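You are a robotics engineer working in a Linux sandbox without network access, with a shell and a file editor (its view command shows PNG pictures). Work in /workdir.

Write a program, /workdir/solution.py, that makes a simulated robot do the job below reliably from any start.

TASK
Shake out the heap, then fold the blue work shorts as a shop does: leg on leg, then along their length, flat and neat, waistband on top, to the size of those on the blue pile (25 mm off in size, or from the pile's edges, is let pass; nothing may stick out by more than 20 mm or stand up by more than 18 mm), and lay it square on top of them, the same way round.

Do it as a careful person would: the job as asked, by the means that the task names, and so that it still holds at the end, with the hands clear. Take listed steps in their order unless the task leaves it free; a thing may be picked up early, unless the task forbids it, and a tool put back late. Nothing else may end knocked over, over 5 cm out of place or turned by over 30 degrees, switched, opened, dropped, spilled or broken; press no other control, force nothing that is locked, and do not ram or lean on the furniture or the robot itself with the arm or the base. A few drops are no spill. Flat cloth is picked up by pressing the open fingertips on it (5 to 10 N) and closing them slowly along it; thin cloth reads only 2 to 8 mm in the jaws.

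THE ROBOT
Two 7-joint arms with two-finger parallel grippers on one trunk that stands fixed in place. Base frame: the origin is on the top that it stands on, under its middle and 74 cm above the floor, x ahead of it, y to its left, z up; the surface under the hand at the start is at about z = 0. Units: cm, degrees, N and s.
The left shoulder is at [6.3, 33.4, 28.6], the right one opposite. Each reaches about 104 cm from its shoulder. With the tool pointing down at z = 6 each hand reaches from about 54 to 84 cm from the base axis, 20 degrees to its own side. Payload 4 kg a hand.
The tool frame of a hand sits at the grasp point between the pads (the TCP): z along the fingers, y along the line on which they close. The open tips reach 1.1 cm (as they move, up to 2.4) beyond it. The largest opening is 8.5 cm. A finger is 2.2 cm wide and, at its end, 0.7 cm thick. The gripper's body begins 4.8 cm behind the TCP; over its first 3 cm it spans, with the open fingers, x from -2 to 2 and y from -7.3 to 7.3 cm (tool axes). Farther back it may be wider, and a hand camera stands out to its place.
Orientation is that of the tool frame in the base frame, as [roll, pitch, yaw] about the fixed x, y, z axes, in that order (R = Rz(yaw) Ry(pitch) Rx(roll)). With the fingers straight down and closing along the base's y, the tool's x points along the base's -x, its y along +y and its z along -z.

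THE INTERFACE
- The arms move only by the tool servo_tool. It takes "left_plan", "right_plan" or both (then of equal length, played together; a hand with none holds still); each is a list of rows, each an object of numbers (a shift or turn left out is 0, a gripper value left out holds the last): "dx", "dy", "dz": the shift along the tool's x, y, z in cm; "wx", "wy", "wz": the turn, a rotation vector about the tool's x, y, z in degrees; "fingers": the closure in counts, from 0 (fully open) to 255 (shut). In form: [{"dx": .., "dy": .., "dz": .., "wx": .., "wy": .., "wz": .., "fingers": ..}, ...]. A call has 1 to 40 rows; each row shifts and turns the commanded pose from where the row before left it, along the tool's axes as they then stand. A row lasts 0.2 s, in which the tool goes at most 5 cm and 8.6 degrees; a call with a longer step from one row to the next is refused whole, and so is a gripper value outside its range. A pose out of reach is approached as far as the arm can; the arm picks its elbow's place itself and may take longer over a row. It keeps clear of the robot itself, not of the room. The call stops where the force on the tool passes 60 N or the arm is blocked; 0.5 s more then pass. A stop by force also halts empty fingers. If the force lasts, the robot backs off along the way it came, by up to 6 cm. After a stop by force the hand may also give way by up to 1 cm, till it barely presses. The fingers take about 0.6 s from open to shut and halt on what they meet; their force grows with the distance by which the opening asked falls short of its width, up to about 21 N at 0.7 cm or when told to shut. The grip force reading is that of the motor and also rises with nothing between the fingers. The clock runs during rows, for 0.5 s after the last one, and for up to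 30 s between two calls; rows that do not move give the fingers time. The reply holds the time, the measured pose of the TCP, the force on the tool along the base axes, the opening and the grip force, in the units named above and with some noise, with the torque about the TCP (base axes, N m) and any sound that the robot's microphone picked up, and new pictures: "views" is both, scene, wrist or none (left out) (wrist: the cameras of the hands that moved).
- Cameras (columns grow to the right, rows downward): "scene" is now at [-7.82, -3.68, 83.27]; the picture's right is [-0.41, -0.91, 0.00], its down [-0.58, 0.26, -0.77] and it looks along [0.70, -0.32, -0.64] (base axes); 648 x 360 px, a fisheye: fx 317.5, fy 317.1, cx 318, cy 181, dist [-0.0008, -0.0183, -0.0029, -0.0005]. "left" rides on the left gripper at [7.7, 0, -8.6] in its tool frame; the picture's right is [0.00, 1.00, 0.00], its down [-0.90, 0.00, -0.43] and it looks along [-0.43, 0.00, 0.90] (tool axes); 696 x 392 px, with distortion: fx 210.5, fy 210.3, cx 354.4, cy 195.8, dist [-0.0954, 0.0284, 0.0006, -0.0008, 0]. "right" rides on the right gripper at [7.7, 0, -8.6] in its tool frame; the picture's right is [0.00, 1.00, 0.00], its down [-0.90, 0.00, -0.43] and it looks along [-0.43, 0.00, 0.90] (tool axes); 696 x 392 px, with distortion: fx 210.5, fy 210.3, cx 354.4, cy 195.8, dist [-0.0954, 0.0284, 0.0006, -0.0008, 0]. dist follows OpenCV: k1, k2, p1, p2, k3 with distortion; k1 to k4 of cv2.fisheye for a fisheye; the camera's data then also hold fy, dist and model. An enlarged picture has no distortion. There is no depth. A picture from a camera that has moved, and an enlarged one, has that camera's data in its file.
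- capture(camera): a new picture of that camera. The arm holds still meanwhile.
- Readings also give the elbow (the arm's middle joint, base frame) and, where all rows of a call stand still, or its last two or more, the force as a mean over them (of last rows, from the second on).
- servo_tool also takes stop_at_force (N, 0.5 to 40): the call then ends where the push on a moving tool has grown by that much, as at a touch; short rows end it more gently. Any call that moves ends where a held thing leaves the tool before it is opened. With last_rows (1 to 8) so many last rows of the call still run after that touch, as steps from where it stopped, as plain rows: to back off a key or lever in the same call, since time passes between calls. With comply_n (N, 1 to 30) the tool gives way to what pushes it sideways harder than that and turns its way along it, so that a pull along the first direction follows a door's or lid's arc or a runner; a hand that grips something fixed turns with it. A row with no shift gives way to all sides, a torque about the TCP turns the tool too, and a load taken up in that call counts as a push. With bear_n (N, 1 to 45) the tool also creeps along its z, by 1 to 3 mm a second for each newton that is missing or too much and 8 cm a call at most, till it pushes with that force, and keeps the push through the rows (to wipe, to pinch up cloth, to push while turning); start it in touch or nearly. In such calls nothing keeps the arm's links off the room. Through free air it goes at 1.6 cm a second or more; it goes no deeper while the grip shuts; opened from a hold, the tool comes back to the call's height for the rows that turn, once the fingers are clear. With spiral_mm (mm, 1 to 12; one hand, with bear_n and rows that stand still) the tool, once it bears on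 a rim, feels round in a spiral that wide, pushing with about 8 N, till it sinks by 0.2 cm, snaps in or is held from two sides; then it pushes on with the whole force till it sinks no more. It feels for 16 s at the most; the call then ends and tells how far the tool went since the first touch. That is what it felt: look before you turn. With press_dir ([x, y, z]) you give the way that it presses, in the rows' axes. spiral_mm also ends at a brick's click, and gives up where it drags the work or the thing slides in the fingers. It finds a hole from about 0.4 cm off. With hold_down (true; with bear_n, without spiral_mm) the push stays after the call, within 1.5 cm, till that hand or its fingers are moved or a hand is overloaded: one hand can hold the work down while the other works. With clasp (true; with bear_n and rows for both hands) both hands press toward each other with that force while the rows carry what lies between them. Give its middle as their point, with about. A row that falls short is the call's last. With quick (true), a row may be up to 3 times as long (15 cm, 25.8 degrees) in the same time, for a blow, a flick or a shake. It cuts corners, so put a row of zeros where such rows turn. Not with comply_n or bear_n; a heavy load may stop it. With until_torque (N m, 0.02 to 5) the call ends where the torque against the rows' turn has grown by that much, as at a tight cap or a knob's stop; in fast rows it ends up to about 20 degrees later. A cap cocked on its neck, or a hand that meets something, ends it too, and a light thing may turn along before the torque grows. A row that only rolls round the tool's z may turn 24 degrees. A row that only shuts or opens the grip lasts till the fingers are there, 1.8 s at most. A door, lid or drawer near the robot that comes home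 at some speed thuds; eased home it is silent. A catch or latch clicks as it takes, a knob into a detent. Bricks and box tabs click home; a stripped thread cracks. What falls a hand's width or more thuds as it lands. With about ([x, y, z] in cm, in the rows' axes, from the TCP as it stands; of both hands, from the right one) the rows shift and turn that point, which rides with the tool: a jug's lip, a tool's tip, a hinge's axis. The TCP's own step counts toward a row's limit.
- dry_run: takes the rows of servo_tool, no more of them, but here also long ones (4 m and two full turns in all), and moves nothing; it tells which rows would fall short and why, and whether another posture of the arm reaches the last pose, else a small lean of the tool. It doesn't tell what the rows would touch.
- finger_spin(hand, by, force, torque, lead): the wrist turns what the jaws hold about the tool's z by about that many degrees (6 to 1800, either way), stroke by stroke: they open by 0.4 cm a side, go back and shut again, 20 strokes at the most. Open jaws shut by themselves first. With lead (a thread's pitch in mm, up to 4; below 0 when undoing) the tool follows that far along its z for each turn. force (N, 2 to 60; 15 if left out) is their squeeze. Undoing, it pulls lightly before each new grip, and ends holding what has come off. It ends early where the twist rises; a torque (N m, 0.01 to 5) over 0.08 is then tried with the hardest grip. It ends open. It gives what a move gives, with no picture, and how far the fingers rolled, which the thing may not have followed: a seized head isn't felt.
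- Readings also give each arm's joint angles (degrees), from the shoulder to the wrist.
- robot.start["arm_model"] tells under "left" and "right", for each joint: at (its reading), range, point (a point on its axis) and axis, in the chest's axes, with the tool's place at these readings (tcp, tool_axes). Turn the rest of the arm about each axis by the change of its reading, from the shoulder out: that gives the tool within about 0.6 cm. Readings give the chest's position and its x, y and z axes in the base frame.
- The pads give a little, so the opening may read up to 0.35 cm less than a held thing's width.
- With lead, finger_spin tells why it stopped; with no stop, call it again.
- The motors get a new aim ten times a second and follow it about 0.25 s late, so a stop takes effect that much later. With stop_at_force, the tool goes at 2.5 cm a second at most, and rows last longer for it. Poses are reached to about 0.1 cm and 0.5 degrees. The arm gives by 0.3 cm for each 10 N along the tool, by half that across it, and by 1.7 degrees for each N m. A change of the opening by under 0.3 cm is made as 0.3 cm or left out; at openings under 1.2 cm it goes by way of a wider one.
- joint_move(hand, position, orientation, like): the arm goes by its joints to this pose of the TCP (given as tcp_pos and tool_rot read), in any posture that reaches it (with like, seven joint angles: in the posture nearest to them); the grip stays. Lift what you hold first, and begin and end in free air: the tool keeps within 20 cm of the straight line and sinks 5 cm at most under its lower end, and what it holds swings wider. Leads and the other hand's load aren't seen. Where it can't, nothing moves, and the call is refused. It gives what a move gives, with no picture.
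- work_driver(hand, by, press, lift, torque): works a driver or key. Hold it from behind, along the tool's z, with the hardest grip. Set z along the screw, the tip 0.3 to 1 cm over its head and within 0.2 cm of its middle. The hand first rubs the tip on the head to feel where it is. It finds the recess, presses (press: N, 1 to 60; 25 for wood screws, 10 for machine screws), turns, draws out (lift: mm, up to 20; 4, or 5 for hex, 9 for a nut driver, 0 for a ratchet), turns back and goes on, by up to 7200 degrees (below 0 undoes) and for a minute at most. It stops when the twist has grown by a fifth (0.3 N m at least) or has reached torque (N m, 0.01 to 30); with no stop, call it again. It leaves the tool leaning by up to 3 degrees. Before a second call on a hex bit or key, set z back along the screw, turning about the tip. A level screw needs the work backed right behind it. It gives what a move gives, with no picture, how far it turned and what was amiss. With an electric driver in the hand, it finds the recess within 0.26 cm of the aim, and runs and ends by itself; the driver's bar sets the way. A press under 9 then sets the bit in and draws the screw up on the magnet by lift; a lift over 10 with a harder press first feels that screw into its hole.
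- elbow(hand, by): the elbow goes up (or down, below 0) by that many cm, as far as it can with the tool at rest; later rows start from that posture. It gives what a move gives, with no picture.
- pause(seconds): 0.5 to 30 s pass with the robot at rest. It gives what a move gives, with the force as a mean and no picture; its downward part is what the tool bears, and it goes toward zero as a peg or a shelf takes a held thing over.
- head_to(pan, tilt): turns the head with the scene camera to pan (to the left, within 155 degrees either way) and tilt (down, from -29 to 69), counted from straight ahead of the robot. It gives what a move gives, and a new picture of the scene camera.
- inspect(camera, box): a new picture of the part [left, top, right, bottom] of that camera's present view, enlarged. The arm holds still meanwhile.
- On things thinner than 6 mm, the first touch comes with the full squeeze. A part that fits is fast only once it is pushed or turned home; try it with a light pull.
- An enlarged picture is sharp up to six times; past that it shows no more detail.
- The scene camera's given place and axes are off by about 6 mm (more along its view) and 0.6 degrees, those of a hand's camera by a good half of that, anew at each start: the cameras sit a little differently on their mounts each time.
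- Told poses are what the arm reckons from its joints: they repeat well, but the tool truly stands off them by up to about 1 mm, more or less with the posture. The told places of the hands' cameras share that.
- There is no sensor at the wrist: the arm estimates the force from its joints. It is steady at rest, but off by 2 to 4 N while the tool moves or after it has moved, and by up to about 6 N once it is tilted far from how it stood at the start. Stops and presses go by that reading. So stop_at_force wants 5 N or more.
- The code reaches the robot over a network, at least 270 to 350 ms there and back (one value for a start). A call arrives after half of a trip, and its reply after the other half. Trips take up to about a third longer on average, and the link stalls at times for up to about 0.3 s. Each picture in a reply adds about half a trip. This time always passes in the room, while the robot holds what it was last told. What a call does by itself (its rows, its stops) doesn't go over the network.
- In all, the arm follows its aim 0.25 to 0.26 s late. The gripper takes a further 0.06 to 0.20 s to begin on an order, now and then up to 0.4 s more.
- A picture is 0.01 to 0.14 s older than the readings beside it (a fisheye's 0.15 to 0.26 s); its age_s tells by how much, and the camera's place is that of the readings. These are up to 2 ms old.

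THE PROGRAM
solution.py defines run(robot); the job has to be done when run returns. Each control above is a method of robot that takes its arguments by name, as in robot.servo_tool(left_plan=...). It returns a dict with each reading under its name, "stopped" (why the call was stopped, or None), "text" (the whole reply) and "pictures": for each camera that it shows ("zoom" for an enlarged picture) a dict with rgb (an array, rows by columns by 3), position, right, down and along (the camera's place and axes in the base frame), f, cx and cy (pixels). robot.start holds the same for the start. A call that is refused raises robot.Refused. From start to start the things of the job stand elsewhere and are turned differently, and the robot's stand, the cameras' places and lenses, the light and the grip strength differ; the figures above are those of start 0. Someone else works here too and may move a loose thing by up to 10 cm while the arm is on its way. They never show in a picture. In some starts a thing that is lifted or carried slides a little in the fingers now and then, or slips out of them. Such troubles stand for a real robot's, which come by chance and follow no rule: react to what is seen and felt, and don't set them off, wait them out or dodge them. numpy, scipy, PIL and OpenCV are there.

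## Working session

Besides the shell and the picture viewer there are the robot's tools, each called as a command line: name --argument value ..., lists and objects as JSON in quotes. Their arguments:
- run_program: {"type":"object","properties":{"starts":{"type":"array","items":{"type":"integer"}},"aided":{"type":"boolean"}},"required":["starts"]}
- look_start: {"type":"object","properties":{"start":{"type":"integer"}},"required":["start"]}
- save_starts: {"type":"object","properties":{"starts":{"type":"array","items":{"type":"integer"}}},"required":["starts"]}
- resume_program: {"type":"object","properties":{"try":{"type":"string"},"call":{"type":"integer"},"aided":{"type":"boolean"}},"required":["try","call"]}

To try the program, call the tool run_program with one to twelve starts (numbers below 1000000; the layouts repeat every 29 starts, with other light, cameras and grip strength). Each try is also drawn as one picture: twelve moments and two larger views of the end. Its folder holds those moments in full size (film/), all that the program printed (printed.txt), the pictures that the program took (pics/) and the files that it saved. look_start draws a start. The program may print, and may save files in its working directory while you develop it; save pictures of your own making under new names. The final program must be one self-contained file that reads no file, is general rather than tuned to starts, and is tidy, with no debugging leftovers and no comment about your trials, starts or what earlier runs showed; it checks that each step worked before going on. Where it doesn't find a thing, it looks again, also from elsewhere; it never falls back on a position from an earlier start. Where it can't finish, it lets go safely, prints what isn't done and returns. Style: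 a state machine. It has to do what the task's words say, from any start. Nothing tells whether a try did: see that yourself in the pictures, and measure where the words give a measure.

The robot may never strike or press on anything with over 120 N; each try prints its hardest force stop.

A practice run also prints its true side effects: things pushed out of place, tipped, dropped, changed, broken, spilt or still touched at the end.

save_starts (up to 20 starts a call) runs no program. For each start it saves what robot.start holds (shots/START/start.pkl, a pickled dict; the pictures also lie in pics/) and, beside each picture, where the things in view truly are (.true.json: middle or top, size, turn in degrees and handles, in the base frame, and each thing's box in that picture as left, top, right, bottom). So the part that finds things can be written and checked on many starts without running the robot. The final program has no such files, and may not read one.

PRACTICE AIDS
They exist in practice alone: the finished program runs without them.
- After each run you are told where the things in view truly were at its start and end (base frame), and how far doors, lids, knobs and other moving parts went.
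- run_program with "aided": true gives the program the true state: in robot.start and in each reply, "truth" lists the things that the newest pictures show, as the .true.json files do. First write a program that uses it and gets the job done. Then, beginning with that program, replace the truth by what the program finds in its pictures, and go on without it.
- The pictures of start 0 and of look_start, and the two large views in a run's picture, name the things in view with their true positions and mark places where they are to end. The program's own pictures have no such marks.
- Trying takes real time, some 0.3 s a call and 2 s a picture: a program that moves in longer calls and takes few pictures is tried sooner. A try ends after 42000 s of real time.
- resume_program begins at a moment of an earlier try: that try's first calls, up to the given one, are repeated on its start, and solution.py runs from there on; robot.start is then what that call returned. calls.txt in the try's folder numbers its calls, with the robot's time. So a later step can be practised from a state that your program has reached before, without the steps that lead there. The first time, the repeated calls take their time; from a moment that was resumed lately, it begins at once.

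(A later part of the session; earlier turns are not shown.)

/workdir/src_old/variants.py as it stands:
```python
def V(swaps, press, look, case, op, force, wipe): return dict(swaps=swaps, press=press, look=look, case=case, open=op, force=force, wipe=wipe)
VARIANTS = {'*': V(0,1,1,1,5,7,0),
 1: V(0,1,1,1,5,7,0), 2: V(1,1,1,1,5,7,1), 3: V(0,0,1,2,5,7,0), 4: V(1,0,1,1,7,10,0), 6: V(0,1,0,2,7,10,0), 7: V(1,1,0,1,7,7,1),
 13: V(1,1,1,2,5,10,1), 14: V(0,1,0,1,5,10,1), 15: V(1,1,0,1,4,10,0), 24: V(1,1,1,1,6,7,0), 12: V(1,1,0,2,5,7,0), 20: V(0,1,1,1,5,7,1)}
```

```bash
cd /workdir; cat src/d_plan.py src/d_job.py
```

```text
# ---------------------------------------------------------------- where to work

SPOTS = np.stack(np.meshgrid(np.arange(14, 86.0, 1.5), np.arange(-63, 66.0, 1.5)), -1).reshape(-1, 2)


@functools.lru_cache(maxsize=None)
def lean_table(z):
    """The lean that the tips need at a height, by distance from the shoulder and way of leaning."""
    amounts = np.arange(-60, 81.0, 4)
    tips = shoulder("left") * [1, 1, 0] + lifted(np.arange(0.5, 130)[:, None] * [1, 0], z)
    leans = heading(np.arange(0, 91, 5)).T[:, None] * amounts[:, None]
    return np.minimum((30 * strain("left", tips[:, None, None], leans) + abs(amounts)).min(-1), 150)


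def effort(hand, points, z=1, yaw=None):
    """The cost of having a hand at points; given a yaw, it may lean only along that."""
    d = points - shoulder(hand)[:2]
    off = 0 if yaw is None else abs(wrap(yaw - np.degrees(np.arctan2(d[:, 1], d[:, 0])), 180))
    span = np.hypot(*d.T)
    lean = lean_table(z)[np.minimum(span, 129).astype(int), np.round(off / 5).astype(int)]
    ease = (lean / 16) ** 2 if yaw is not None else (lean / (26 + 0.4 * z)) ** 4
    return ease + 0.5 * short_of(span, 27) + 0.2 * short_of(points[:, 0], 22) + 2 * short_of(points[:, 0], 17) + short_of(64, abs(points[:, 1]))


def efforts(places, z=1, yaw=None):
    """The cost of having both hands at places by hand, with the arms clear of each other."""
    clear = []
    for hand in HANDS:
        root = shoulder(OTHER[hand])[:2]
        arm, tip = places[OTHER[hand]] - root, places[hand] - root
        clear.append(SIDE[hand] * (arm[:, 0] * tip[:, 1] - arm[:, 1] * tip[:, 0]) / (np.hypot(*arm.T) + 1e-9))
    return sum(effort(hand, places[hand], z, yaw) for hand in HANDS) + 1.5 * short_of(np.maximum(*clear), 18)


def abreast(at, u, span):
    return {hand: at(u, SIDE[hand] * span / 2) for hand in HANDS}


def endwise(at, v, waist_hand):
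    """The hands' places on the shorts' middle line, one at the waist and one at the hems."""
    return {waist_hand: at(2.2, v), OTHER[waist_hand]: at(LENGTH - 3.2, v)}


class Spot:
    """A frame on the table in which the shorts are to lie."""

    def __init__(self, origin, angle, cost=0.0):
        self.origin, self.angle, self.cost = origin, float(angle), cost
        self.way = heading(angle)

    def at(self, u, v):
        return placed((u, v), self.origin, self.angle)


def best_spots(cost, angles):
    """For each angle the spot with the least cost(at, angle); at(u, v) is that point of each choice."""
    spots = []
    for angle in angles:
        costs = cost(lambda u, v: SPOTS + placed((u, v), (0, 0), angle), angle)
        spots.append(Spot(SPOTS[costs.argmin()], angle, costs.min()))
    return spots


def turning(a, b):
    turn = abs(wrap(a - b))
    return 0.01 * turn + 0.05 * short_of(60, turn) + 0.5 * short_of(110, turn)


class Plan:
    """Where each step is done: on bare wood, in sight and in easy reach."""

    def __init__(self, eye):
        self.eye = eye
        self.tail = {hand: min(best_spots(functools.partial(self.tail_cost, hand),
                                          SIDE[hand] * np.arange(0, 131, 10)), key=lambda spot: spot.cost)
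                     for hand in HANDS}
        angles = np.arange(-110, 111, 5)
        pairs = best_spots(functools.partial(self.pair_cost, (22, 26, 30)), angles)
        choices = []
        for hand in HANDS:
            halves = best_spots(functools.partial(self.halved_cost, hand), angles)
            for wide in best_spots(functools.partial(self.open_cost, hand), angles):
                def total(spot):
                    return spot.cost + turning(spot.angle, wide.angle)
                pair, halved = min(pairs, key=total), min(halves, key=total)
                choices.append((wide.cost + total(pair) + total(halved), hand, pair, wide, halved))
        _, self.waist_hand, self.pair, self.open, self.halved = min(choices, key=lambda choice: choice[0])
        log('plan', self.waist_hand, *[(s.origin.round().tolist(), s.angle, round(float(s.cost), 1)) for s in (*self.tail.values(), self.pair, self.open, self.halved)])  #DEV

    def tight(self, points, margin):
        return short_of(value_at(self.eye.room, points), margin)

    def overhang(self, points, margin):
        return short_of(value_at(self.eye.on_wood, points), margin)

    def near_pile(self, points, margin):
        return short_of(value_at(self.eye.off_pile, points), margin)

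    def tail_cost(self, holder, at, angle):
        """The shorts hang over the origin and are trailed along the first axis."""
        eye = np.asarray(self.eye.wide["position"])[:2]
        start, tail, end = at(0, 0), at(14, 0), at(TRAIL_PATH[-1][0], 0)
        behind = sum(self.near_pile(eye + k * (start - eye), 5) for k in (1.2, 1.4, 1.6))
        return (self.tight(at(4, 0), 8) + 2 * self.tight(tail, 9) + self.tight(tail, 12) + self.tight(at(24, 0), 8)
                + 0.3 * behind + self.overhang(at(30, 0), 10) + 0.1 * self.overhang(end, 0)
                + 0.2 * self.near_pile(at(34, 0), 6)
                + effort(holder, start, 79) + efforts({holder: end, OTHER[holder]: tail}, 30)
                + effort(OTHER[holder], tail, 1, angle) + short_of(tail[:, 0], 30) + short_of(start[:, 0], 28)
                + 0.02 * abs(angle - 70 * SIDE[holder]))

    def pair_cost(self, lags, at, angle):
        """The hands end abreast of the origin; what hangs from them lands behind it by one of the lags."""
        lands = sum(2 * self.tight(at(-lag, v), 5) + 0.5 * self.tight(at(7 - lag, 1.1 * v), 1)
                    + self.tight(at(-lag - 3, v / 3), 4) for lag in lags for v in (-19, 19)) / len(lags)
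        return (lands + sum(0.3 * self.overhang(at(0, v), -4) for v in (-26, 26)) + self.overhang(at(0, 0), 5)
                + efforts(abreast(at, 0, 55), 10) + efforts(abreast(at, -PAIR_PATH[0][0], 55), 47)
                + efforts(abreast(at, -np.mean(lags), 33), 1, angle))

    def shift_pair(self, lag):
        """Finds the best spot for cloth that is known to land so far behind the hands."""
        self.pair = min(best_spots(functools.partial(self.pair_cost, [lag]), np.arange(-70, 71, 10)),
                        key=lambda spot: spot.cost + turning(spot.angle, self.open.angle))
        log('pair', lag, self.pair.origin, self.pair.angle, self.pair.cost)  #DEV

    def open_cost(self, waist_hand, at, angle):
        """The origin is the middle of the waistband; the legs lie along the first axis."""
        lands = (sum(self.tight(at(1, v), 3) for v in (-19, -10, 0, 10, 19))
                 + sum(2 * self.tight(at(LENGTH - 1, v), 3) + self.tight(at(28, v / 2), 4) for v in (-7, 7))
                 + sum(0.3 * self.overhang(at(u, v), -3) + 0.15 * self.near_pile(at(u, v), -2)
                       for u in (25, 43) for v in (-27, -16, 16, 27)))
        return (lands + 0.5 * efforts(abreast(at, 2, 31), 1, angle) + efforts(abreast(at, 48, 31), 46)
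                + efforts(endwise(at, 0, waist_hand), 1, angle))

    def halved_cost(self, waist_hand, at, angle):
        """The origin is the waist end of the middle fold; the side seams lie to the left."""
        lands = (sum(2 * self.tight(at(u, v), 2.5) for u, v in ((0, 0), (0, 19), (13, 0), (13, 22), (26, 0), (26, 26)))
                 + sum(0.3 * self.tight(at(u, v), 1.5) + self.tight(at(u, v), -5)
                       for u in (36, LENGTH) for v in (2, 15, 28))
                 + 0.2 * self.near_pile(at(38, 34), 0))
        return (lands + 0.7 * efforts(endwise(at, 0, waist_hand), 1, angle)
                + efforts(endwise(at, 32, waist_hand), 30)
                + efforts({"left": at(26.5, 24), "right": at(26.5, 1)}, 1, angle + 90)
                + turning(angle, self.eye.pile[1] - 90))


# ---------------------------------------------------------------- the job

# Trailing the shorts from one hand: its way along, and the height of their lowest corner if it hung free.
TRAIL_PATH = [(0, 3), (14, -1), (30, -8), (45, -17), (55, -27)]

# Ways of laying hanging cloth: the hands' distance before the end, and their height.
PAIR_PATH = [(42, 34), (30, 29), (19, 24), (8, 16), (0, 10)]
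OPEN_PATH = [(48, 46), (34, 40), (23, 30), (6, 7)]
HALVED_PATH = [(33, 28), (20, 22.5), (9, 13.5), (4.5, 5.5)]
FOLD_PATH = [(35, 27), (28, 22.5), (21, 17.5), (13, 12.5), (4, 5)]

# The shorts, leg on leg: first axis from the waist to the hems, second axis from
# the middle fold to the side seams.
HALVED = np.array([(0, 0), (0, 18.5), (4, 18.5), (26, 26.3), (45.5, 29), (45.5, 3), (26, 0)])
CROSS_FOLD = 26.6       # from the waist
FOLDED_WIDTH = 30.4


class Job:
    """The states of the job. Each does one step, checks it and names the next."""

    def __init__(self, robot):
        self.arms = Arms(robot)
        self.eye = Eye(robot, self.arms)
        self.random = np.random.default_rng(0)
        self.tries = {}

    def count(self, step, most):
        """Counts a try at a step, and gives up on it after the most."""
        self.tries[step] = self.tries.get(step, 0) + 1
        if self.tries[step] > most:
            self.tries[step] = 0
            raise Setback("%s didn't work in %d tries" % (step, most))

    def look_round(self):
        arms, eye = self.arms, self.eye
        arms.home()
        eye.aim(0, 52)
        eye.calibrate()
        arms.withdraw(fingers=0)
        eye.survey()
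        if not eye.fit_pile(eye.view(PILE_TOP)):
            raise Setback("the pile isn't in sight")
        eye.look_at_pile()
        self.plan = Plan(eye)
        return self.take_heap

    def take_heap(self):
        """Pinches the shorts, however they lie, near one of their ends."""
        arms, eye = self.arms, self.eye
        view = eye.view(1.5)
        mask = eye.shorts(view)
        inner = depth(mask)
        places = GRID[(inner > min(2.2, 0.7 * inner.max())) & (eye.on_wood > 3)]
        if not len(places):
            raise Setback("the shorts lie at the table's edge")
        costs = {hand: effort(hand, places) - dist(places, GRID[mask].mean(0))
                 + 4 * heading(self.random.uniform(0, 360)) @ (places - places.mean(0)).T / 15 for hand in HANDS}
        hand = min(HANDS, key=lambda hand: costs[hand].min() + 0.02 * dist(places.mean(0), shoulder(hand)[:2]))
        place = places[costs[hand].argmin()]
        grips = {hand: Grip(place, bearing(place - shoulder(hand)[:2]), 8.0)}
        show('heap', view, mask, [], grips)  #DEV
        arms.pinch(grips, over=0.3)
        arms.check_hold([hand])
        self.holder, self.by_corner = hand, False
        return self.take_tail

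    def take_tail(self):
        """Shakes the shorts out from one hand, trails them and pinches their lowest corner."""
        arms, eye, holder = self.arms, self.eye, self.holder
        picker, spot = OTHER[holder], self.plan.tail[holder]

        def above(u, z):
            return {holder: aloft(holder, spot.at(u, 0), z, bearing(spot.origin - shoulder(holder)[:2]))}

        arms.move(arms.lift(22), {**arms.lift(40, [holder]), picker: arms.rest_pose(picker)}, above(0, 79), step=8)
        arms.shake([holder], 10)
        arms.check_hold([holder])
        length = (eye.hanging_length(holder) + (66 if self.by_corner else 59)) / 2
        note('hang L %.1f' % length); tell()  #DEV
        arms.move(*[above(u, length + z) for u, z in TRAIL_PATH], step=6)
        arms.check_hold([holder])
        view = eye.around([spot.at(6, 0), spot.at(24, 0)], 22)
        mask = eye.shorts(view)
        grips = choose_yaws({picker: tail_grip(mask, -spot.way, 2.5)})
        show('tail', view, mask, [], grips)  #DEV
        if value_at(eye.room, grips[picker].place) < 1.5:
            return self.take_tail
        arms.pinch(grips)
        if not arms.holds(picker):
            return self.take_tail
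        self.holder = picker
        if self.by_corner:
            self.regrips, self.shifted = 0, False
            return self.lay_pair
        arms.move(arms.lift(12, [picker]))
        arms.let_go([holder])
        self.by_corner = True
        return self.take_tail

    def lay_pair(self):
        """Spreads the shorts by two far corners. These are both hems once the waistband lands last."""
        arms, eye, spot = self.arms, self.eye, self.plan.pair
        hold = Hold(arms, np.clip(arms.span(), 28, 48), yaw=-90)
        hold.carry(abreast(spot.at, -PAIR_PATH[0][0], 52), 52)
        hold.stretch(58, VAR['slack'])
        arms.shake()
        hold.lay(spot.origin, spot.way, PAIR_PATH)
        view = eye.around([spot.at(-20, 14), spot.at(-20, -14)], 22)
        mask = eye.shorts(view)
        self.waist = waist_corners(mask, spot.angle)
        if self.waist is not None and eye.free(list(self.waist.values())):
            show('pair', view, mask, list(self.waist.values()))  #DEV
            arms.let_go()
            return self.lay_open
        grip = tail_grip(mask, -spot.way, 5)
        hand = min(HANDS, key=lambda hand: dist(grip.place, arms.xy(hand)))
        show('apex', view, mask, [], {hand: grip})  #DEV
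        u, v = local(GRID[mask], spot.origin, spot.angle).T
        rear = u < u.min() + 7
        in_reach = value_at(eye.room, grip.place) > 2
        if not self.shifted and not eye.free(GRID[mask][rear]) and u.min() < -15 and (np.ptp(v[rear]) > 20 or not in_reach):
            self.shifted = True
            self.plan.shift_pair(-u.min())
            return self.lay_pair
        if self.regrips < 4 and in_reach:
            arms.let_go([hand])
            arms.pinch(choose_yaws({hand: grip}))
            if arms.holds(hand):
                self.holder = hand
                self.regrips, self.shifted = self.regrips + 1, False
                return self.lay_pair
            self.holder = OTHER[hand]
        arms.let_go([OTHER[self.holder]])
        return self.take_tail

    def lay_open(self):
        """Shakes the shorts out by the corners of the waistband and lays them open."""
        arms, eye, spot = self.arms, self.eye, self.plan.open
        self.count("laying the shorts open", 4)
        width = dist(*self.waist.values())
        angle = bearing(self.waist["left"] - self.waist["right"]) - 90
        grips = {}
        for hand, corner in self.waist.items():
            inward = -SIDE[hand] * heading(angle + 90)
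            grips[hand] = Grip(corner + 1.9 * inward + 2.3 * heading(angle), angle + 90, 4.6)
        arms.pinch(choose_yaws(grips, abreast(spot.at, 2, 31)))
        arms.check_hold()
        hold = Hold(arms, arms.span() + np.clip(WAIST - width - 0.6, 0, 1.5))
        hold.carry(abreast(spot.at, OPEN_PATH[0][0] - 1, 31), 53)
        arms.shake(stroke=7)
        side_look(self, 'whang')  #DEV
        hold.lay(spot.at(1, 0), -spot.way, OPEN_PATH + [(0, VAR['wend'])])
        hold.release(-VAR['wsweep'] * spot.way, 4.0)
        arms.withdraw()
        return self.check_open

    def check_open(self):
        eye, spot = self.eye, self.plan.open
        view = eye.around([spot.at(u, v) for u in (8, 38) for v in (-14, 14)], 16)
        mask = eye.shorts(view)
        self.waist = waist_corners(mask, spot.angle)
        show('open', view, mask, list((self.waist or {}).values()))  #DEV
        if self.waist is None:
            raise Setback("the waistband doesn't lie straight")
        middle = (self.waist["left"] + self.waist["right"]) / 2
        angle = bearing(self.waist["left"] - self.waist["right"]) - 90
        gap = leg_gap(mask, view, middle, angle)
        edge = np.median(profile(local(GRID[mask], middle, angle), np.arange(-3, 3.1, 0.5)))
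        log('gap', edge, gap[::12].round(1).tolist(), gap[-1:].round(1).tolist())  #DEV
        if (dist(*self.waist.values()) < WAIST - 3 or len(gap) < 40 or gap[0, 0] > 34
                or not LENGTH - 5 < gap[-1, 0] - edge < LENGTH + 3 or np.ptp(gap[-12, 1:]) > 13):
            return self.lay_open
        self.lying = Spot(placed((edge, 0), middle, angle), angle)
        self.gap = gap - [edge, 0, 0]
        return self.lay_halved

    def lay_halved(self):
        """Hangs the shorts by their middle line, so that leg meets leg, and lays them flat."""
        arms, spot, lying, gap = self.arms, self.plan.halved, self.lying, self.gap
        waist_hand = self.plan.waist_hand
        hem_hand = OTHER[waist_hand]
        widths, middles = gap[:, 2] - gap[:, 1], gap[:, 1:].mean(1)
        hem = len(gap) - 13
        grips = {waist_hand: Grip(lying.at(2.0, 0), lying.angle, VAR['nopen']),
                 hem_hand: Grip(lying.at(gap[hem, 0], middles[hem]), lying.angle, min(widths[hem] + 3.4, 8.5))}
        choose_yaws(grips, endwise(spot.at, 0, waist_hand))
        if widths[hem] > 5:
            first = abs(widths[:hem] - 6.3).argmin()
            stroke = Grip(lying.at(gap[first, 0], middles[first]), grips[hem_hand].yaw, 8.5,
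                          rest=max(2.5, 8.7 - widths[first]))
            arms.pinch({hem_hand: stroke}, force=6)
            arms.move({hem_hand: raised(arms.poses[hem_hand], 1.5)}, arms.lift(8, [hem_hand]),
                      fingers=closure(stroke.rest + 0.7))
            grips[hem_hand].opening = 6.0
        arms.pinch(grips)
        arms.check_hold()
        hold = Hold(arms, arms.span() + np.clip(LENGTH - gap[-1, 0] - 0.4, 0, 2) + VAR['hstretch'])
        hold.carry(endwise(spot.at, HALVED_PATH[0][0] - 10, waist_hand), 38)
        arms.shake(stroke=7)
        side_look(self, 'hhang')  #DEV
        way = heading(spot.angle - 90)
        hold.shares[waist_hand] = VAR['htilt']
        hold.lay(spot.at(LENGTH / 2 - 0.5, 2), way, HALVED_PATH + [(0, VAR['hend'])])
        hold.release(VAR['hsweep'] * way, 3.5)
        arms.withdraw()
        return self.check_halved

    def check_halved(self):
        eye, spot = self.eye, self.plan.halved
        view = eye.around(placed(HALVED, spot.origin, spot.angle), 9)
        mask = eye.shorts(view)
        misfit, origin, angle = fit_outline(HALVED, mask, view.hidden | eye.pile_mask,
                                            [np.r_[spot.origin, spot.angle]])
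        log('halved', round(misfit, 3), origin.round(1), round(angle, 1), 'area', area(mask))  #DEV
        show('halved', view, mask, [], None, placed(HALVED, origin, angle))  #DEV
        if misfit > VAR['hfit']:
            raise Setback("leg doesn't lie on leg")
        points = local(GRID[mask], origin, angle)
        waist = np.median(profile(points, np.arange(3, 16, 0.5)))
        fold = np.median(profile(points[:, ::-1], np.arange(3, 26, 0.5)))
        self.lying = Spot(placed((waist, fold), origin, angle), angle)
        self.points = points - (waist, fold)
        eye.look_at_pile()
        return self.lay_on_pile

    def lay_on_pile(self):
        """Lifts the shorts by their cross fold and lays them on the pile, waistband on top."""
        arms, lying, points = self.arms, self.lying, self.points
        line = points[abs(points[:, 0] - CROSS_FOLD) < 1.2, 1]
        ends = {"left": np.percentile(line, 99.5), "right": np.percentile(line, 0.5)}
        hem = points[points[:, 1] + 0.3 * points[:, 0] > np.percentile(points[:, 1] + 0.3 * points[:, 0], 99.8)].mean(0)
        skew = np.clip((FOLDED_WIDTH - hem[1]) / (2 * max(hem[0] - CROSS_FOLD, 8)), -0.03, 0.07)
        marks = {hand: np.array([CROSS_FOLD + skew * (v - 13), v - 2.2 * SIDE[hand]]) for hand, v in ends.items()}
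        log('fold', ends, hem, skew)  #DEV
        centre, angle = self.eye.pile
        goal = Spot(placed((-FOLDED_WIDTH / 2, 13.7), centre, angle), angle - 90)
        places = {hand: goal.at(u - VAR['fback'], v) for hand, (u, v) in marks.items()}
        grips = {hand: Grip(lying.at(*mark), lying.angle + 90 - np.degrees(skew), VAR['fopen'])
                 for hand, mark in marks.items()}
        arms.pinch(choose_yaws(grips, places), over=0.4, force=9)
        arms.check_hold()
        hold = Hold(arms, arms.span() + np.clip(26.6 - ends["left"] + ends["right"], 0.3, 1.5))
        way = heading(bearing(places["left"] - places["right"]) - 90)
        hold.carry({hand: place - FOLD_PATH[0][0] * way for hand, place in places.items()}, 37)
        arms.shake(stroke=6)
        side_look(self, 'fhang')  #DEV
        hold.lay((places["left"] + places["right"]) / 2, way, FOLD_PATH + [(0, VAR['fend'])], PILE_TOP)
        hold.release(VAR['fsweep'] * way, 3.5)
        self.goal = goal
        arms.withdraw(); final_look(self, 'placed')  #DEV
        return self.pat_flat

    def pat_flat(self):
        """Presses the folds and the waistband flat with the fingertips."""
        arms, goal = self.arms, self.goal
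        rounds = [{"left": (CROSS_FOLD - 1.5, 23), "right": (CROSS_FOLD - 1.5, 4)},
                  {"left": (CROSS_FOLD - 1.5, 14)},
                  {"left": (12, 25), "right": (13, 3.5)},
                  {"left": (2.5, 15)}, {"right": (2.5, 3)}]
        for marks in rounds:
            grips = choose_yaws({hand: Grip(goal.at(*mark), goal.angle, 3.5) for hand, mark in marks.items()})
            low = {hand: level(hand, grip.place, PILE_TOP + 0.7, grip.yaw) for hand, grip in grips.items()}
            aside = {hand: aloft(hand, goal.at(marks[OTHER[hand]][0], marks[OTHER[hand]][1] + 22 * SIDE[hand]), 14, goal.angle)
                     for hand in HANDS if hand not in marks}
            start = arms.lift(10)
            above = {**aside, **{hand: raised(pose, 6) for hand, pose in low.items()}}
            arms.move(start, *arms.swing(start, above), low, low, low, above, step=7, fingers=closure(3.5))
        arms.withdraw()
        final_look(self, 'final')  #DEV
        return None

    def recover(self):
        """Goes on from a hand that still holds the shorts, or else from the heap."""
        arms = self.arms
        holders = [hand for hand in HANDS if arms.holds(hand)]
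        if not holders:
            arms.let_go()
            arms.withdraw()
            return self.take_heap
        self.holder, self.by_corner = holders[0], False
        arms.let_go([OTHER[self.holder]])
        return self.take_tail


def run(robot):
    job = Job(robot)
    begin(job)  #DEV
    state, setbacks = job.look_round, 0
    while state is not None:
        try:
            log('==', state.__name__)  #DEV
            state = state()
        except Setback as setback:
            log('SETBACK', setback); note('setback')  #DEV
            setbacks += 1
            state = job.recover
        if setbacks > 3 or job.arms.reply['time'] > VAR['limit'] and state in (job.take_tail, job.lay_pair, job.recover) or job.arms.reply['time'] > VAR['limit'] + 45 and state == job.lay_open: return  #DEV
```

```bash
cd /workdir; cat src/z_dev.py src/variants.py dev/ed.py dev/brief.py dev/mont.py; ls dev runs | head -150; nproc; free -g
```

```text
# ---- development hooks
import os, time, traceback
_D = {'n': 0, 't0': time.time(), 'truth': None, 'f': None}
def log(*a):
    _D['f'] = _D['f'] or open('log.txt', 'w'); _D['f'].write(' '.join(map(str, a)) + '\n'); _D['f'].flush()
def seen_truth(reply):
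    for t in reply.get('truth') or []:
        if t['name'] == 'blue work shorts': _D['truth'] = t
def note(tag):
    L = _D['job'].arms.reply; P = _D['job'].arms.poses
    log(tag, 't', L['time'], 'cpu', round(time.time() - _D['t0']), *[f"| {h[0]} {P[h].round(1).tolist()} F{np.round(L[h+'_ft_force']).astype(int).tolist()} w{L[h+'_width']} J{np.round(L[h+'_joint angles']).astype(int).tolist()}".replace(', ', ',') for h in HANDS])
def tell():
    t = _D['truth']
    if t: log('   T', t['own_corners'], 'neck', t['neck'], 'top', t['top_z'], 'open', t['lies_open'], 'box', [c[:2] for c in t['corners']])
def show(tag, view, mask, pts=(), grips=None, poly=None, z=0.5):
    _D['n'] += 1; p = view.picture; S = 2
    G = cv2.resize(GRID.astype('f4'), None, fx=S, fy=S, interpolation=cv2.INTER_LINEAR)
    im, ok = sample(p, p['rgb'], lifted(G, z)); im = np.clip(im * (125 / np.median(im[ok])), 0, 255).astype('u1')
    c = lambda q: tuple(int(v) for v in cell(q) * S + 0.5)
    if mask is not None:
        cv2.drawContours(im, [k * S for k in cv2.findContours(mask.astype('u1'), 0, 1)[0]], -1, (0, 200, 0), 1)
    for q in pts: cv2.circle(im, c(q), 4, (255, 0, 255), 1)
    for g in (grips or {}).values():
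        q, yaw = g.place, g.yaw
        for s in (1, -1):
            m = q + s * g.opening / 2 * heading(yaw + 90); cv2.line(im, c(m - 1.1 * heading(yaw)), c(m + 1.1 * heading(yaw)), (255, 255, 255), 2)
    if poly is not None: cv2.polylines(im, [np.array([c(q) for q in poly])], True, (255, 80, 80), 1)
    if _D['truth']:
        for i, q in enumerate(_D['truth']['own_corners']): cv2.circle(im, c(q[:2]), 2, (255, 0, 0) if i < 2 else (255, 255, 0), -1)
    m = mask if mask is not None and mask.any() else filled(poly)
    mid = (GRID[m].min(0) + GRID[m].max(0)) / 2; x, y = c(mid); H = 280 if tag not in ('final', 'placed', 'pile') else 190
    im = cv2.copyMakeBorder(im, H, H, H, H, 0)[y:y + 2 * H, x:x + 2 * H]
    cv2.imwrite('v%02d_%s.jpg' % (_D['n'], tag), im[..., ::-1]); note('show ' + tag); tell()
def side_look(job, tag):
    a = job.arms; mid = (a.poses['left'][:3] + a.poses['right'][:3]) / 2 - [0, 0, 12]
    p = job.eye.enlarged(mid + 24 * np.r_[np.eye(3), -np.eye(3)]); _D['n'] += 1
    cv2.imwrite('v%02d_%s.jpg' % (_D['n'], tag), p['rgb'][..., ::-1]); note(tag); tell()
def final_look(job, tag):
    c, a = job.eye.pile; v = job.eye.around([c], 27, z=4.2)
    show(tag, v, None, poly=placed([(-15.85, -13.9), (15.85, -13.9), (15.85, 13.9), (-15.85, 13.9)], c, a), z=4.2)
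    t = _D['truth']
    if t:
        log('FINAL', tag, 'own', local(np.array(t['own_corners'] + [t['neck']])[:, :2], c, a).round(1).tolist(), 'z', [q[2] for q in t['own_corners']], 'top', t['top_z'], 'quad', local(np.array(t['corners'])[:, :2], c, a).round(1).tolist())
VAR = {}
def begin(job):
    _D['job'] = job; st = int(os.getcwd().split('start')[-1]); job.random = np.random.default_rng(st)
    VAR.update(VARIANTS.get(st, VARIANTS['*'])); log('VAR', VAR)
_run = run
def run(robot):
    try: _run(robot)
    except Exception: log(traceback.format_exc()); raise
BASE = dict(limit=200, slack=2.5, wend=1.5, wsweep=3.0, nopen=4.5, hstretch=0.7, htilt=1.0, hend=1.3, hsweep=4.5, hfit=0.25, fopen=6.0, fback=2.6, fend=1.8, fsweep=0.0)
VARIANTS = {'*': BASE}
for _i, _s in enumerate([1, 2, 4, 5, 13, 14, 16, 18, 23, 24, 0, 19]):
    VARIANTS[_s] = dict(BASE, wsweep=(3.0, 0.0)[_i % 2], htilt=(1.0, 0.7)[_i // 2 % 2], hstretch=(0.7, 1.4, 0.7)[_i % 3], fsweep=(0, 0, 2.5)[_i % 3])
J='/workdir/src/d_job.py'; B='/workdir/src/b_arms.py'; P='/workdir/src/d_plan.py'; Z='/workdir/src/z_dev.py'; C='/workdir/src/c_eye.py'; A='/workdir/src/a_geo.py'
def sub(f,a,b,n=1):
    s=open(f).read(); assert s.count(a)>=1,(f,a); open(f,'w').write(s.replace(a,b) if n==0 else s.replace(a,b,n))
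def cut(f,a,b,new):
    s=open(f).read(); i=s.index(a); j=s.index(b,i); open(f,'w').write(s[:i]+new+s[j:])
"""Compact log: states, grips against the true corners."""
import sys,re,glob,json,numpy as np
N=['H0','H1','W0','W1']
for d in sorted(glob.glob(f'/workdir/runs/{sys.argv[1]}_start*'),key=lambda d:int(d.split('start')[-1])):
    if len(sys.argv)>2 and d.split('start')[-1] not in sys.argv[2:]: continue
    L=open(d+'/log.txt').read().split('\n'); out=[]
    for i,l in enumerate(L):
        if l.startswith(('hang L','show pair','show apex','whang','hhang','fhang','show open','show halved')):
            t=re.search(r' t ([\d.]+)',l).group(1); s=l.split(' t ')[0].replace('show ','').replace('hang L ','L')+'@'+t.split('.')[0]
            if L[i+1].startswith('   T'):
                C=np.array(json.loads(L[i+1][5:].split(' neck')[0]))
                for h,p,w in re.findall(r'\| ([lr]) (\[[^]]*\]) F\S+ w([\d.]+)',l):
                    if float(w)<2: p=np.array(json.loads(p))[:3]; k=np.linalg.norm(C-p,axis=1); s+=f' {h}:{N[k.argmin()]}+{k.min():.0f}/{w}'
                if l.startswith('hang'): s+=' trueL%.0f'%(79-min(C[:2,2].min()-3,C[2:,2].min()))
                if l.startswith(('show open','show halved')): s+=' open'+re.search(r'open ([\d.]+)',L[i+1]).group(1)+' top'+re.search(r'top ([\d.]+)',L[i+1]).group(1)
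            out.append(s)
        elif l.startswith('span'): out.append('s'+l.split()[1])
        elif l.startswith(('SETBACK','SHORT')): out.append(l[:75])
        elif l.startswith(('LAY','FINAL','pair ','Trace','GIVE','NOTE')): out.append(l.replace('.0,',',').replace('.0]',']').replace(', ',','))
    print('##',d.split('start')[-1],' | '.join(out))
import sys,cv2,numpy as np,re
def mont(ims,cols,h=None):
    H=h or max(i.shape[0] for i in ims)
    ims=[cv2.resize(i,(int(i.shape[1]*H/i.shape[0]),H),interpolation=cv2.INTER_AREA if i.shape[0]>H else cv2.INTER_CUBIC) for i in ims]
    rows=[np.hstack(ims[i:i+cols]) for i in range(0,len(ims),cols)]
    W=max(r.shape[1] for r in rows)
    return np.vstack([np.pad(r,((0,2),(0,W-r.shape[1]),(0,0))) for r in rows])
if __name__=='__main__':
    cols=int(sys.argv[1]); h=int(sys.argv[2]); ims=[]
    for f in sys.argv[3:]:
        i=cv2.imread(f); i=cv2.resize(i,(int(i.shape[1]*h/i.shape[0]),h),interpolation=cv2.INTER_AREA if i.shape[0]>h else cv2.INTER_CUBIC)
        m=re.search(r'start(\d+)',f)
        cv2.putText(i,(m.group(1)+' ' if m else '')+f.split('/')[-1][:-4],(3,14),0,0.5,(0,255,255),1); ims.append(i)
    cv2.imwrite('/workdir/dev/m.png',mont(ims,cols,h))
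dev:
__pycache__
brief.py
build.sh
c.py
cam.py
chk.py
e1.py
e2.py
e3.py
e4.py
e5.py
ed.py
grid.py
k.py
lay.py
lib.py
lib0.py
list.py
m.png
mock.py
mont.py
piles.pkl
plan.py
scenes0.png
scenes1.png
scenes2.png
see.py
t2.py
t3.py
t4.py
t5.py
t6.py
t7.py
t8.py
t9.py
tables.pkl
td.png
td.py
tv.py

runs:
002_start1
004_start1
005_start1
006_start1
007_start1
007_start13
007_start2
008_start1
008_start13
008_start14
008_start17
008_start2
008_start3
008_start4
008_start6
009_start1
009_start13
009_start14
009_start17
009_start2
009_start3
009_start4
009_start6
010_start0
010_start12
010_start19
010_start20
010_start22
010_start25
010_start9
011_start14
012_start0
012_start11
012_start12
012_start13
012_start15
012_start19
012_start20
012_start24
012_start25
012_start28
012_start4
012_start9
013_start1
013_start12
013_start13
013_start14
013_start15
013_start2
013_start20
013_start24
013_start3
013_start4
013_start6
013_start7
014_start2
015_start2
016_start2
017_start2
018_start2
019_start2
020_start2
021_start2
022_start2
023_start2
024_start2
025_start2
026_start2
027_start2
028_start2
029_start2
030_start2
031_start20
032_start0
032_start11
032_start14
032_start15
032_start17
032_start2
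032_start22
032_start25
032_start3
032_start4
032_start6
032_start7
033_start2
034_start3
035_start10
035_start11
035_start15
035_start16
035_start17
035_start2
035_start21
035_start27
035_start28
035_start3
035_start5
035_start8
036_start2
037_start0
037_start1
037_start13
037_start14
037_start16
037_start18
037_start19
037_start2
2
               total        used        free      shared  buff/cache   available
Mem:               3           0           3           0           0           3
Swap:              0           0           0
```

```bash
cd /workdir; cat dev/mock.py; cat dev/plan.py; python3 dev/brief.py 037 14 24 16
```

```text
"""Kinematic stand-in: checks row limits, reach and code paths with drawn pictures."""
import sys,os,pickle,glob,inspect as I; sys.path.insert(0,'/workdir/dev'); import cam
st=int(sys.argv[1]); d=f'/tmp/mock_start{st}'; os.makedirs(d,exist_ok=True); os.chdir(d)
for f in glob.glob('*.jpg'): os.remove(f)
exec(open('/workdir/solution.py').read())
TB=pickle.load(open('/workdir/dev/tables.pkl','rb'))[st%29]; PL=pickle.load(open('/workdir/dev/piles.pkl','rb'))[st%29]
wide=cam.load(sorted(glob.glob(f'/workdir/runs/0[01]*_start{st%29}/pics/005_scene.png'))[-1])
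S={'poly':None,'n':0}
OPEN=[(0,18.7),(26,27),(45.5,29),(45.5,4.5),(26,0),(45.5,-4.5),(45.5,-29),(26,-27),(0,-18.7)]
def shape():
    fr=[f for f in I.stack() if f.function in ('take_heap','take_tail','lay_pair','check_open','check_halved','look_round','lay_on_pile','pat_flat','lay_open','lay_halved','recover','check_done')][0]; job=_D['job']; who=fr.function
    P=lambda s,sp: placed(s,sp.origin,sp.angle)
    if who=='take_tail': return P([(12,0),(20,6),(45,8),(45,-8),(20,-6)],job.plan.tail[job.holder])
    if who=='lay_pair':
        return P([(-26,18.5),(0,26),(0,-26),(-26,-18.5)] if job.regrips>0 else [(-28,13*(-1)**st),(0,26),(0,-26)],job.plan.pair)
    if who=='check_open': return P(OPEN,job.plan.open)
    if who=='check_halved': return P(HALVED,job.plan.halved)
    if who in ('lay_on_pile','pat_flat'): return placed(FOLDED,PL[:2],PL[2])
    return placed([(-48,-9),(-28,-9),(-26,10),(-48,8)],PL[:2],round(PL[2]/45)*45)
Eye.hanging_length=lambda s,h: 62.0 if _D['job'].by_corner else 45.0
class Refused(Exception): pass
class Robot:
    Refused=Refused
    def __init__(s):
        s.p={h:np.array([40.,30*SIDE[h],30]) for h in HANDS}; s.R={h:DOWN.copy() for h in HANDS}; s.w=dict.fromkeys(HANDS,8.5); s.t=0; s.start=s.rep(); s.taut=iter([56]*20)
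    def rep(s,**k):
        r={'time':round(s.t,1),'stopped':None,'text':'','pictures':{},**k}
        for h in HANDS:
            r[h+'_tcp_pos']=s.p[h].tolist(); r[h+'_tool_rot']=Rotation.from_matrix(s.R[h]).as_euler('xyz',degrees=True).tolist(); r[h+'_width']=s.w[h]; r[h+'_ft_force']=[0,0,0]; r[h+'_joint angles']=[-SIDE[h]*bearing(s.p[h]-shoulder(h)),0,0,0,0,0,0]
            w=s.p[h]-31*s.R[h][:,2]-shoulder(h); D=np.linalg.norm(w); e=np.arctan2(w[2],np.hypot(*w[:2]))+np.arccos(np.clip((42.1**2+D*D-31.4**2)/(2*42.1*D),-1,1))
            r[h+'_elbow']=shoulder(h)+42.1*np.r_[np.cos(e)*unit(w[:2]),np.sin(e)]
        return r
    def servo_tool(s,left_plan=None,right_plan=None,quick=False,stop_at_force=None,**k):
        P={h:p for h,p in (('left',left_plan),('right',right_plan)) if p}; n={len(p) for p in P.values()}; assert len(n)==1 and 1<=min(n)<=40,n
        lim=next(s.taut) if stop_at_force else 999; worst=0; gap=99; roll=0
        for i in range(min(n)):
            for h,p in P.items():
                r=p[i]; dd=np.array([r.get(x,0) for x in ('dx','dy','dz')]); w=np.array([r.get(x,0) for x in ('wx','wy','wz')]); m=3 if quick else 1
                assert np.linalg.norm(dd)<=5*m and np.linalg.norm(w)<=8.6*m,(i,h,dd,w)
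                s.p[h]=s.p[h]+s.R[h]@dd; s.R[h]=s.R[h]@Rotation.from_rotvec(w,degrees=True).as_matrix()
                if 'fingers' in r: assert 0<=r['fingers']<=255; s.w[h]=max(0.8,8.5*(1-r['fingers']/255))
                a=s.R[h][:,2]; worst=max(worst,float(strain(h,s.p[h]+TIP*a,np.degrees(np.arccos(np.clip(-a[2],-1,1)))*unit(a[:2]))))
                out=bearing(s.p[h]-31*a-shoulder(h)); x=s.R[h][:,0]; lean=np.degrees(np.arccos(np.clip(-a[2],-1,1)))*unit(a[:2]); yw=bearing((tool_axes([0,0,0,0,*lean])@DOWN).T@x)
                roll=max(roll,abs(wrap(yw-out)))
            s.t+=0.2
            A=Arms.__new__(Arms); A.reply=s.rep(); pts={h:[(x,r) for a,b,r in A.limbs([h]) for x in np.linspace(a,b,6)] for h in HANDS}
            gap=min(gap,min(dist(x,y)-r-q for x,r in pts['left'] for y,q in pts['right']))
            if dist(s.p['left'],s.p['right'])>lim: break
        if worst>1 or gap<2 or roll>135: log('  MOCK strain %.1f gap %.1f roll %.0f'%(worst,gap,roll),[f.function for f in I.stack()[2:5]],s.p['left'].round(),s.p['right'].round())
        s.t+=0.9; return s.rep()
    def joint_move(s,hand,position,orientation,like=None):
        s.p[hand]=np.array(position); s.R[hand]=Rotation.from_euler('xyz',orientation,degrees=True).as_matrix(); s.t+=6; return s.rep()
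    def draw(s,p):
        im=np.full(p['rgb'].shape,(120,100,80),'u1')
        def poly(P,z,c):
            uv,ok=project(p,lifted(outline(np.asarray(P,float),1),z)); cv2.fillPoly(im,[np.round(np.clip(uv,-2000,2000)*8).astype('i4')],c,shift=3)
        poly(TB,0,(200,150,90)); poly(placed(FOLDED,PL[:2],PL[2]),3.2,(80,85,100))
        poly(shape(),0.5,(80,85,100)); return dict(p,rgb=im)
    def head_to(s,pan,tilt): return s.rep(pictures={'scene':s.draw(wide)})
    def capture(s,camera):
        if camera=='scene': return s.rep(pictures={camera:s.draw(wide)})
        R=s.R[camera]; p=dict(rgb=np.zeros((392,696,3),'u1'),position=s.p[camera]+R@[7.7,0,-8.6],right=R@[0,1,0],down=R@[-.9,0,-.43],along=R@[-.43,0,.9],f=210,cx=348,cy=196)
        return s.rep(pictures={camera:s.draw(p)})
    def inspect(s,camera,box):
        assert box[2]>box[0] and box[3]>box[1]
        r=cam.ray(wide,[[(box[0]+box[2])/2,(box[1]+box[3])/2],[box[0],box[1]]]); a=r[0]; rt=unit(np.cross(wide['down'],a))
        p=dict(rgb=np.zeros((648,648,3),'u1'),position=np.array(wide['position']),along=a,right=rt,down=np.cross(a,rt),f=324*317/(max(box[2]-box[0],box[3]-box[1])/2),cx=324,cy=324)
        return {'pictures':{'zoom':s.draw(p)}}
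_D['truth']={'own_corners':[[0,0,0]]*4,'neck':[0,0,0],'top_z':0,'lies_open':0,'corners':[[0,0,0]]*4}
run(Robot()); print(st,open('log.txt').read() if len(sys.argv)>2 else ''.join(l for l in open('log.txt') if l.startswith(('plan','  MOCK','SETB','Trace'))))
import sys,pickle,time; sys.path.insert(0,'/workdir/dev'); import lay
exec(open('/workdir/solution.py').read())
def log(*a): print(st,*a)
class E: pass
def mkeye(st):
    e=E(); T=lay.TB.get(st,np.array([(-20,-40),(lay.PL[st][0]+19,-40),(lay.PL[st][0]+19,40),(-20,40.)])); e.wide={'position':np.array([-8,0,83.])}
    limbs=[]
    for h in HANDS:
        s=SIDE[h]; top=shoulder(h); el=np.array([18,42*s,68.]); w=np.array([40,56*s,59.]); t=np.array([40,56*s,28.])
        limbs+=[(top*[1,1,0],top,6),(top,el,7),(el,w,6),(w,t,5.5)]
    hid=shadow(e.wide,limbs,0)|((GRID[...,0]<12)&(abs(GRID[...,1])<40)); tb=filled(T); e.on_wood=depth(tb); e.in_sight=depth(tb&~hid)
    e.pile=lay.PL[st][:2],lay.PL[st][2]; sh=placed(FOLDED,*e.pile); e.pile_mask=grown(filled(sh)|filled(cast(e.wide,lifted(sh,3.2),0)),1.5); e.off_pile=-depth(e.pile_mask); e.room=np.minimum(e.in_sight,e.off_pile); lay.TB[st]=T
    return e
if __name__=='__main__':
  ims=[]
  for st in map(int,sys.argv[1:]):
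    e=mkeye(st); t=time.time(); p=Plan(e); im=cv2.resize(lay.base(st),None,fx=1.5,fy=1.5)
    def P(pts,s,col,closed=True): cv2.polylines(im,[(lay.px(placed(pts,s.origin,s.angle))*1.5).astype('i4')],closed,col,1,cv2.LINE_AA)
    for h in HANDS: P([(8,3),(0,0),(8,-3),(0,0),(50,0)],p.tail[h],(90,90,90),False)
    P([(0,26),(-23,19),(-23,-19),(0,-26)],p.pair,(0,0,255),False); P([(-39,26),(-39,-26)],p.pair,(120,120,255),False)
    P([(0,19),(26,27),(45,29),(45,4),(26,0),(45,-4),(45,-29),(26,-27),(0,-19)],p.open,(255,0,200)); P(HALVED,p.halved,(0,110,0))
    ims.append(im)
  print(time.time()-t)
  while len(ims)%4: ims.append(ims[0]*0)
  cv2.imwrite('/workdir/dev/m.png',np.vstack([np.hstack(ims[i:i+4]) for i in range(0,len(ims),4)]))
## 14 L52.7@48 l:W1+3/0.68 trueL56 | L64.0@73 r:H1+1/0.36 trueL67 | s57.7 | apex@101 l:H0+2/0.84 r:H1+1/0.36 | pair 17.50089283436705 [71.  -7.5] 40.0 0.6121130075323239 | s57.8 | apex@117 l:H0+2/0.84 r:H1+1/0.36 | s43.1 | apex@142 l:W0+3/0.52 r:H1+1/0.32 | s57.9 | apex@168 l:W0+3/0.52 r:H0+3/0.8 | s58.0 | pair@198 l:H1+1/0.6 r:H0+3/0.8 | whang@221 l:W0+3/0.48 r:W1+2/0.4 | open@233 open0.85 top7.7 | hhang@263 l:W1+17/0.52 r:H0+24/0.44 | halved@273 open0.51 top3.2 | fhang@290 l:H1+17/0.48 r:W1+28/0.68 | FINAL placed own [[11.5,7.5],[15,3.5],[4.7,13.5],[1.4,14.2],[-13.4,14.3]] z [3.6,3.7,4.9,4.5] top 6.9 quad [[-15.5,-11.5],[14,-12.2],[15.1,4.7],[-13.6,14.3]] | FINAL final own [[11.5,7.5],[15.3,3.4],[4.7,13.7],[1.4,14.3],[-13.6,14.2]] z [3.5,3.9,4.2,4] top 6.2 quad [[-15.7,-11.5],[12.9,-13.5],[15.2,4.6],[-14.1,14.3]]
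## 16 L61.7@55 r:W0+11/0.59 trueL60 | L65.2@83 l:H0+2/0.69 trueL61 | s55.8 | apex@115 l:H0+3/0.63 r:W0+3/0.43 | s58.0 | pair@145 l:H0+3/0.59 r:H1+1/0.36 | whang@161 l:W1+3/0.96 r:W0+2/0.49 | open@172 open0.86 top5.5 | hhang@203 l:W0+18/0.76 r:H0+23/0.33 | halved@212 open0.48 top6.2 | fhang@232 l:H0+16/0.69 r:W1+27/0.49 | FINAL placed own [[12.9,2.4],[13.9,6.5],[3.5,14.4],[4.3,11.7],[-14.5,14.8]] z [3.3,4.8,4.5,4.8] top 8.7 quad [[-15.6,-9.9],[12.7,-12.6],[15.2,6.2],[-14.7,14.8]] | FINAL final own [[13.3,2.4],[14,6.6],[3.5,14.6],[4.4,11.5],[-14.8,14.9]] z [3.3,4.7,4.2,4.6] top 8.5 quad [[-15.6,-10.6],[12.6,-12.9],[15.3,6.1],[-14.8,14.9]]
## 24 L60.2@53 r:W0+11/0.67 trueL60 | L64.5@81 l:H0+3/0.65 trueL63 | s56.3 | apex@113 l:H0+4/0.41 r:W0+3/0.48 | s58.0 | pair@139 l:H0+3/0.36 r:H1+2/0.24 | whang@161 l:W1+3/0.48 r:W0+3/0.65 | open@172 open0.9 top4.7 | hhang@198 l:W1+17/0.91 r:H0+24/0.36 | halved@207 open0.48 top4.1 | fhang@223 l:H0+18/0.65 r:W1+28/0.6 | FINAL placed own [[13,3.1],[14.1,6.7],[4.1,13.4],[4.5,12.8],[-13.2,15.4]] z [3.4,5.1,4.5,6.1] top 7.2 quad [[-15,-11.3],[13.4,-12.4],[14.8,6],[-13.5,15.2]] | FINAL final own [[13.1,3.1],[14.2,6.7],[4.2,13.8],[4.6,13],[-13.1,15.3]] z [3.4,5,3.9,5.4] top 6.5 quad [[-15.2,-11.8],[11.8,-14.2],[14.9,6.1],[-13.4,15.2]]
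```

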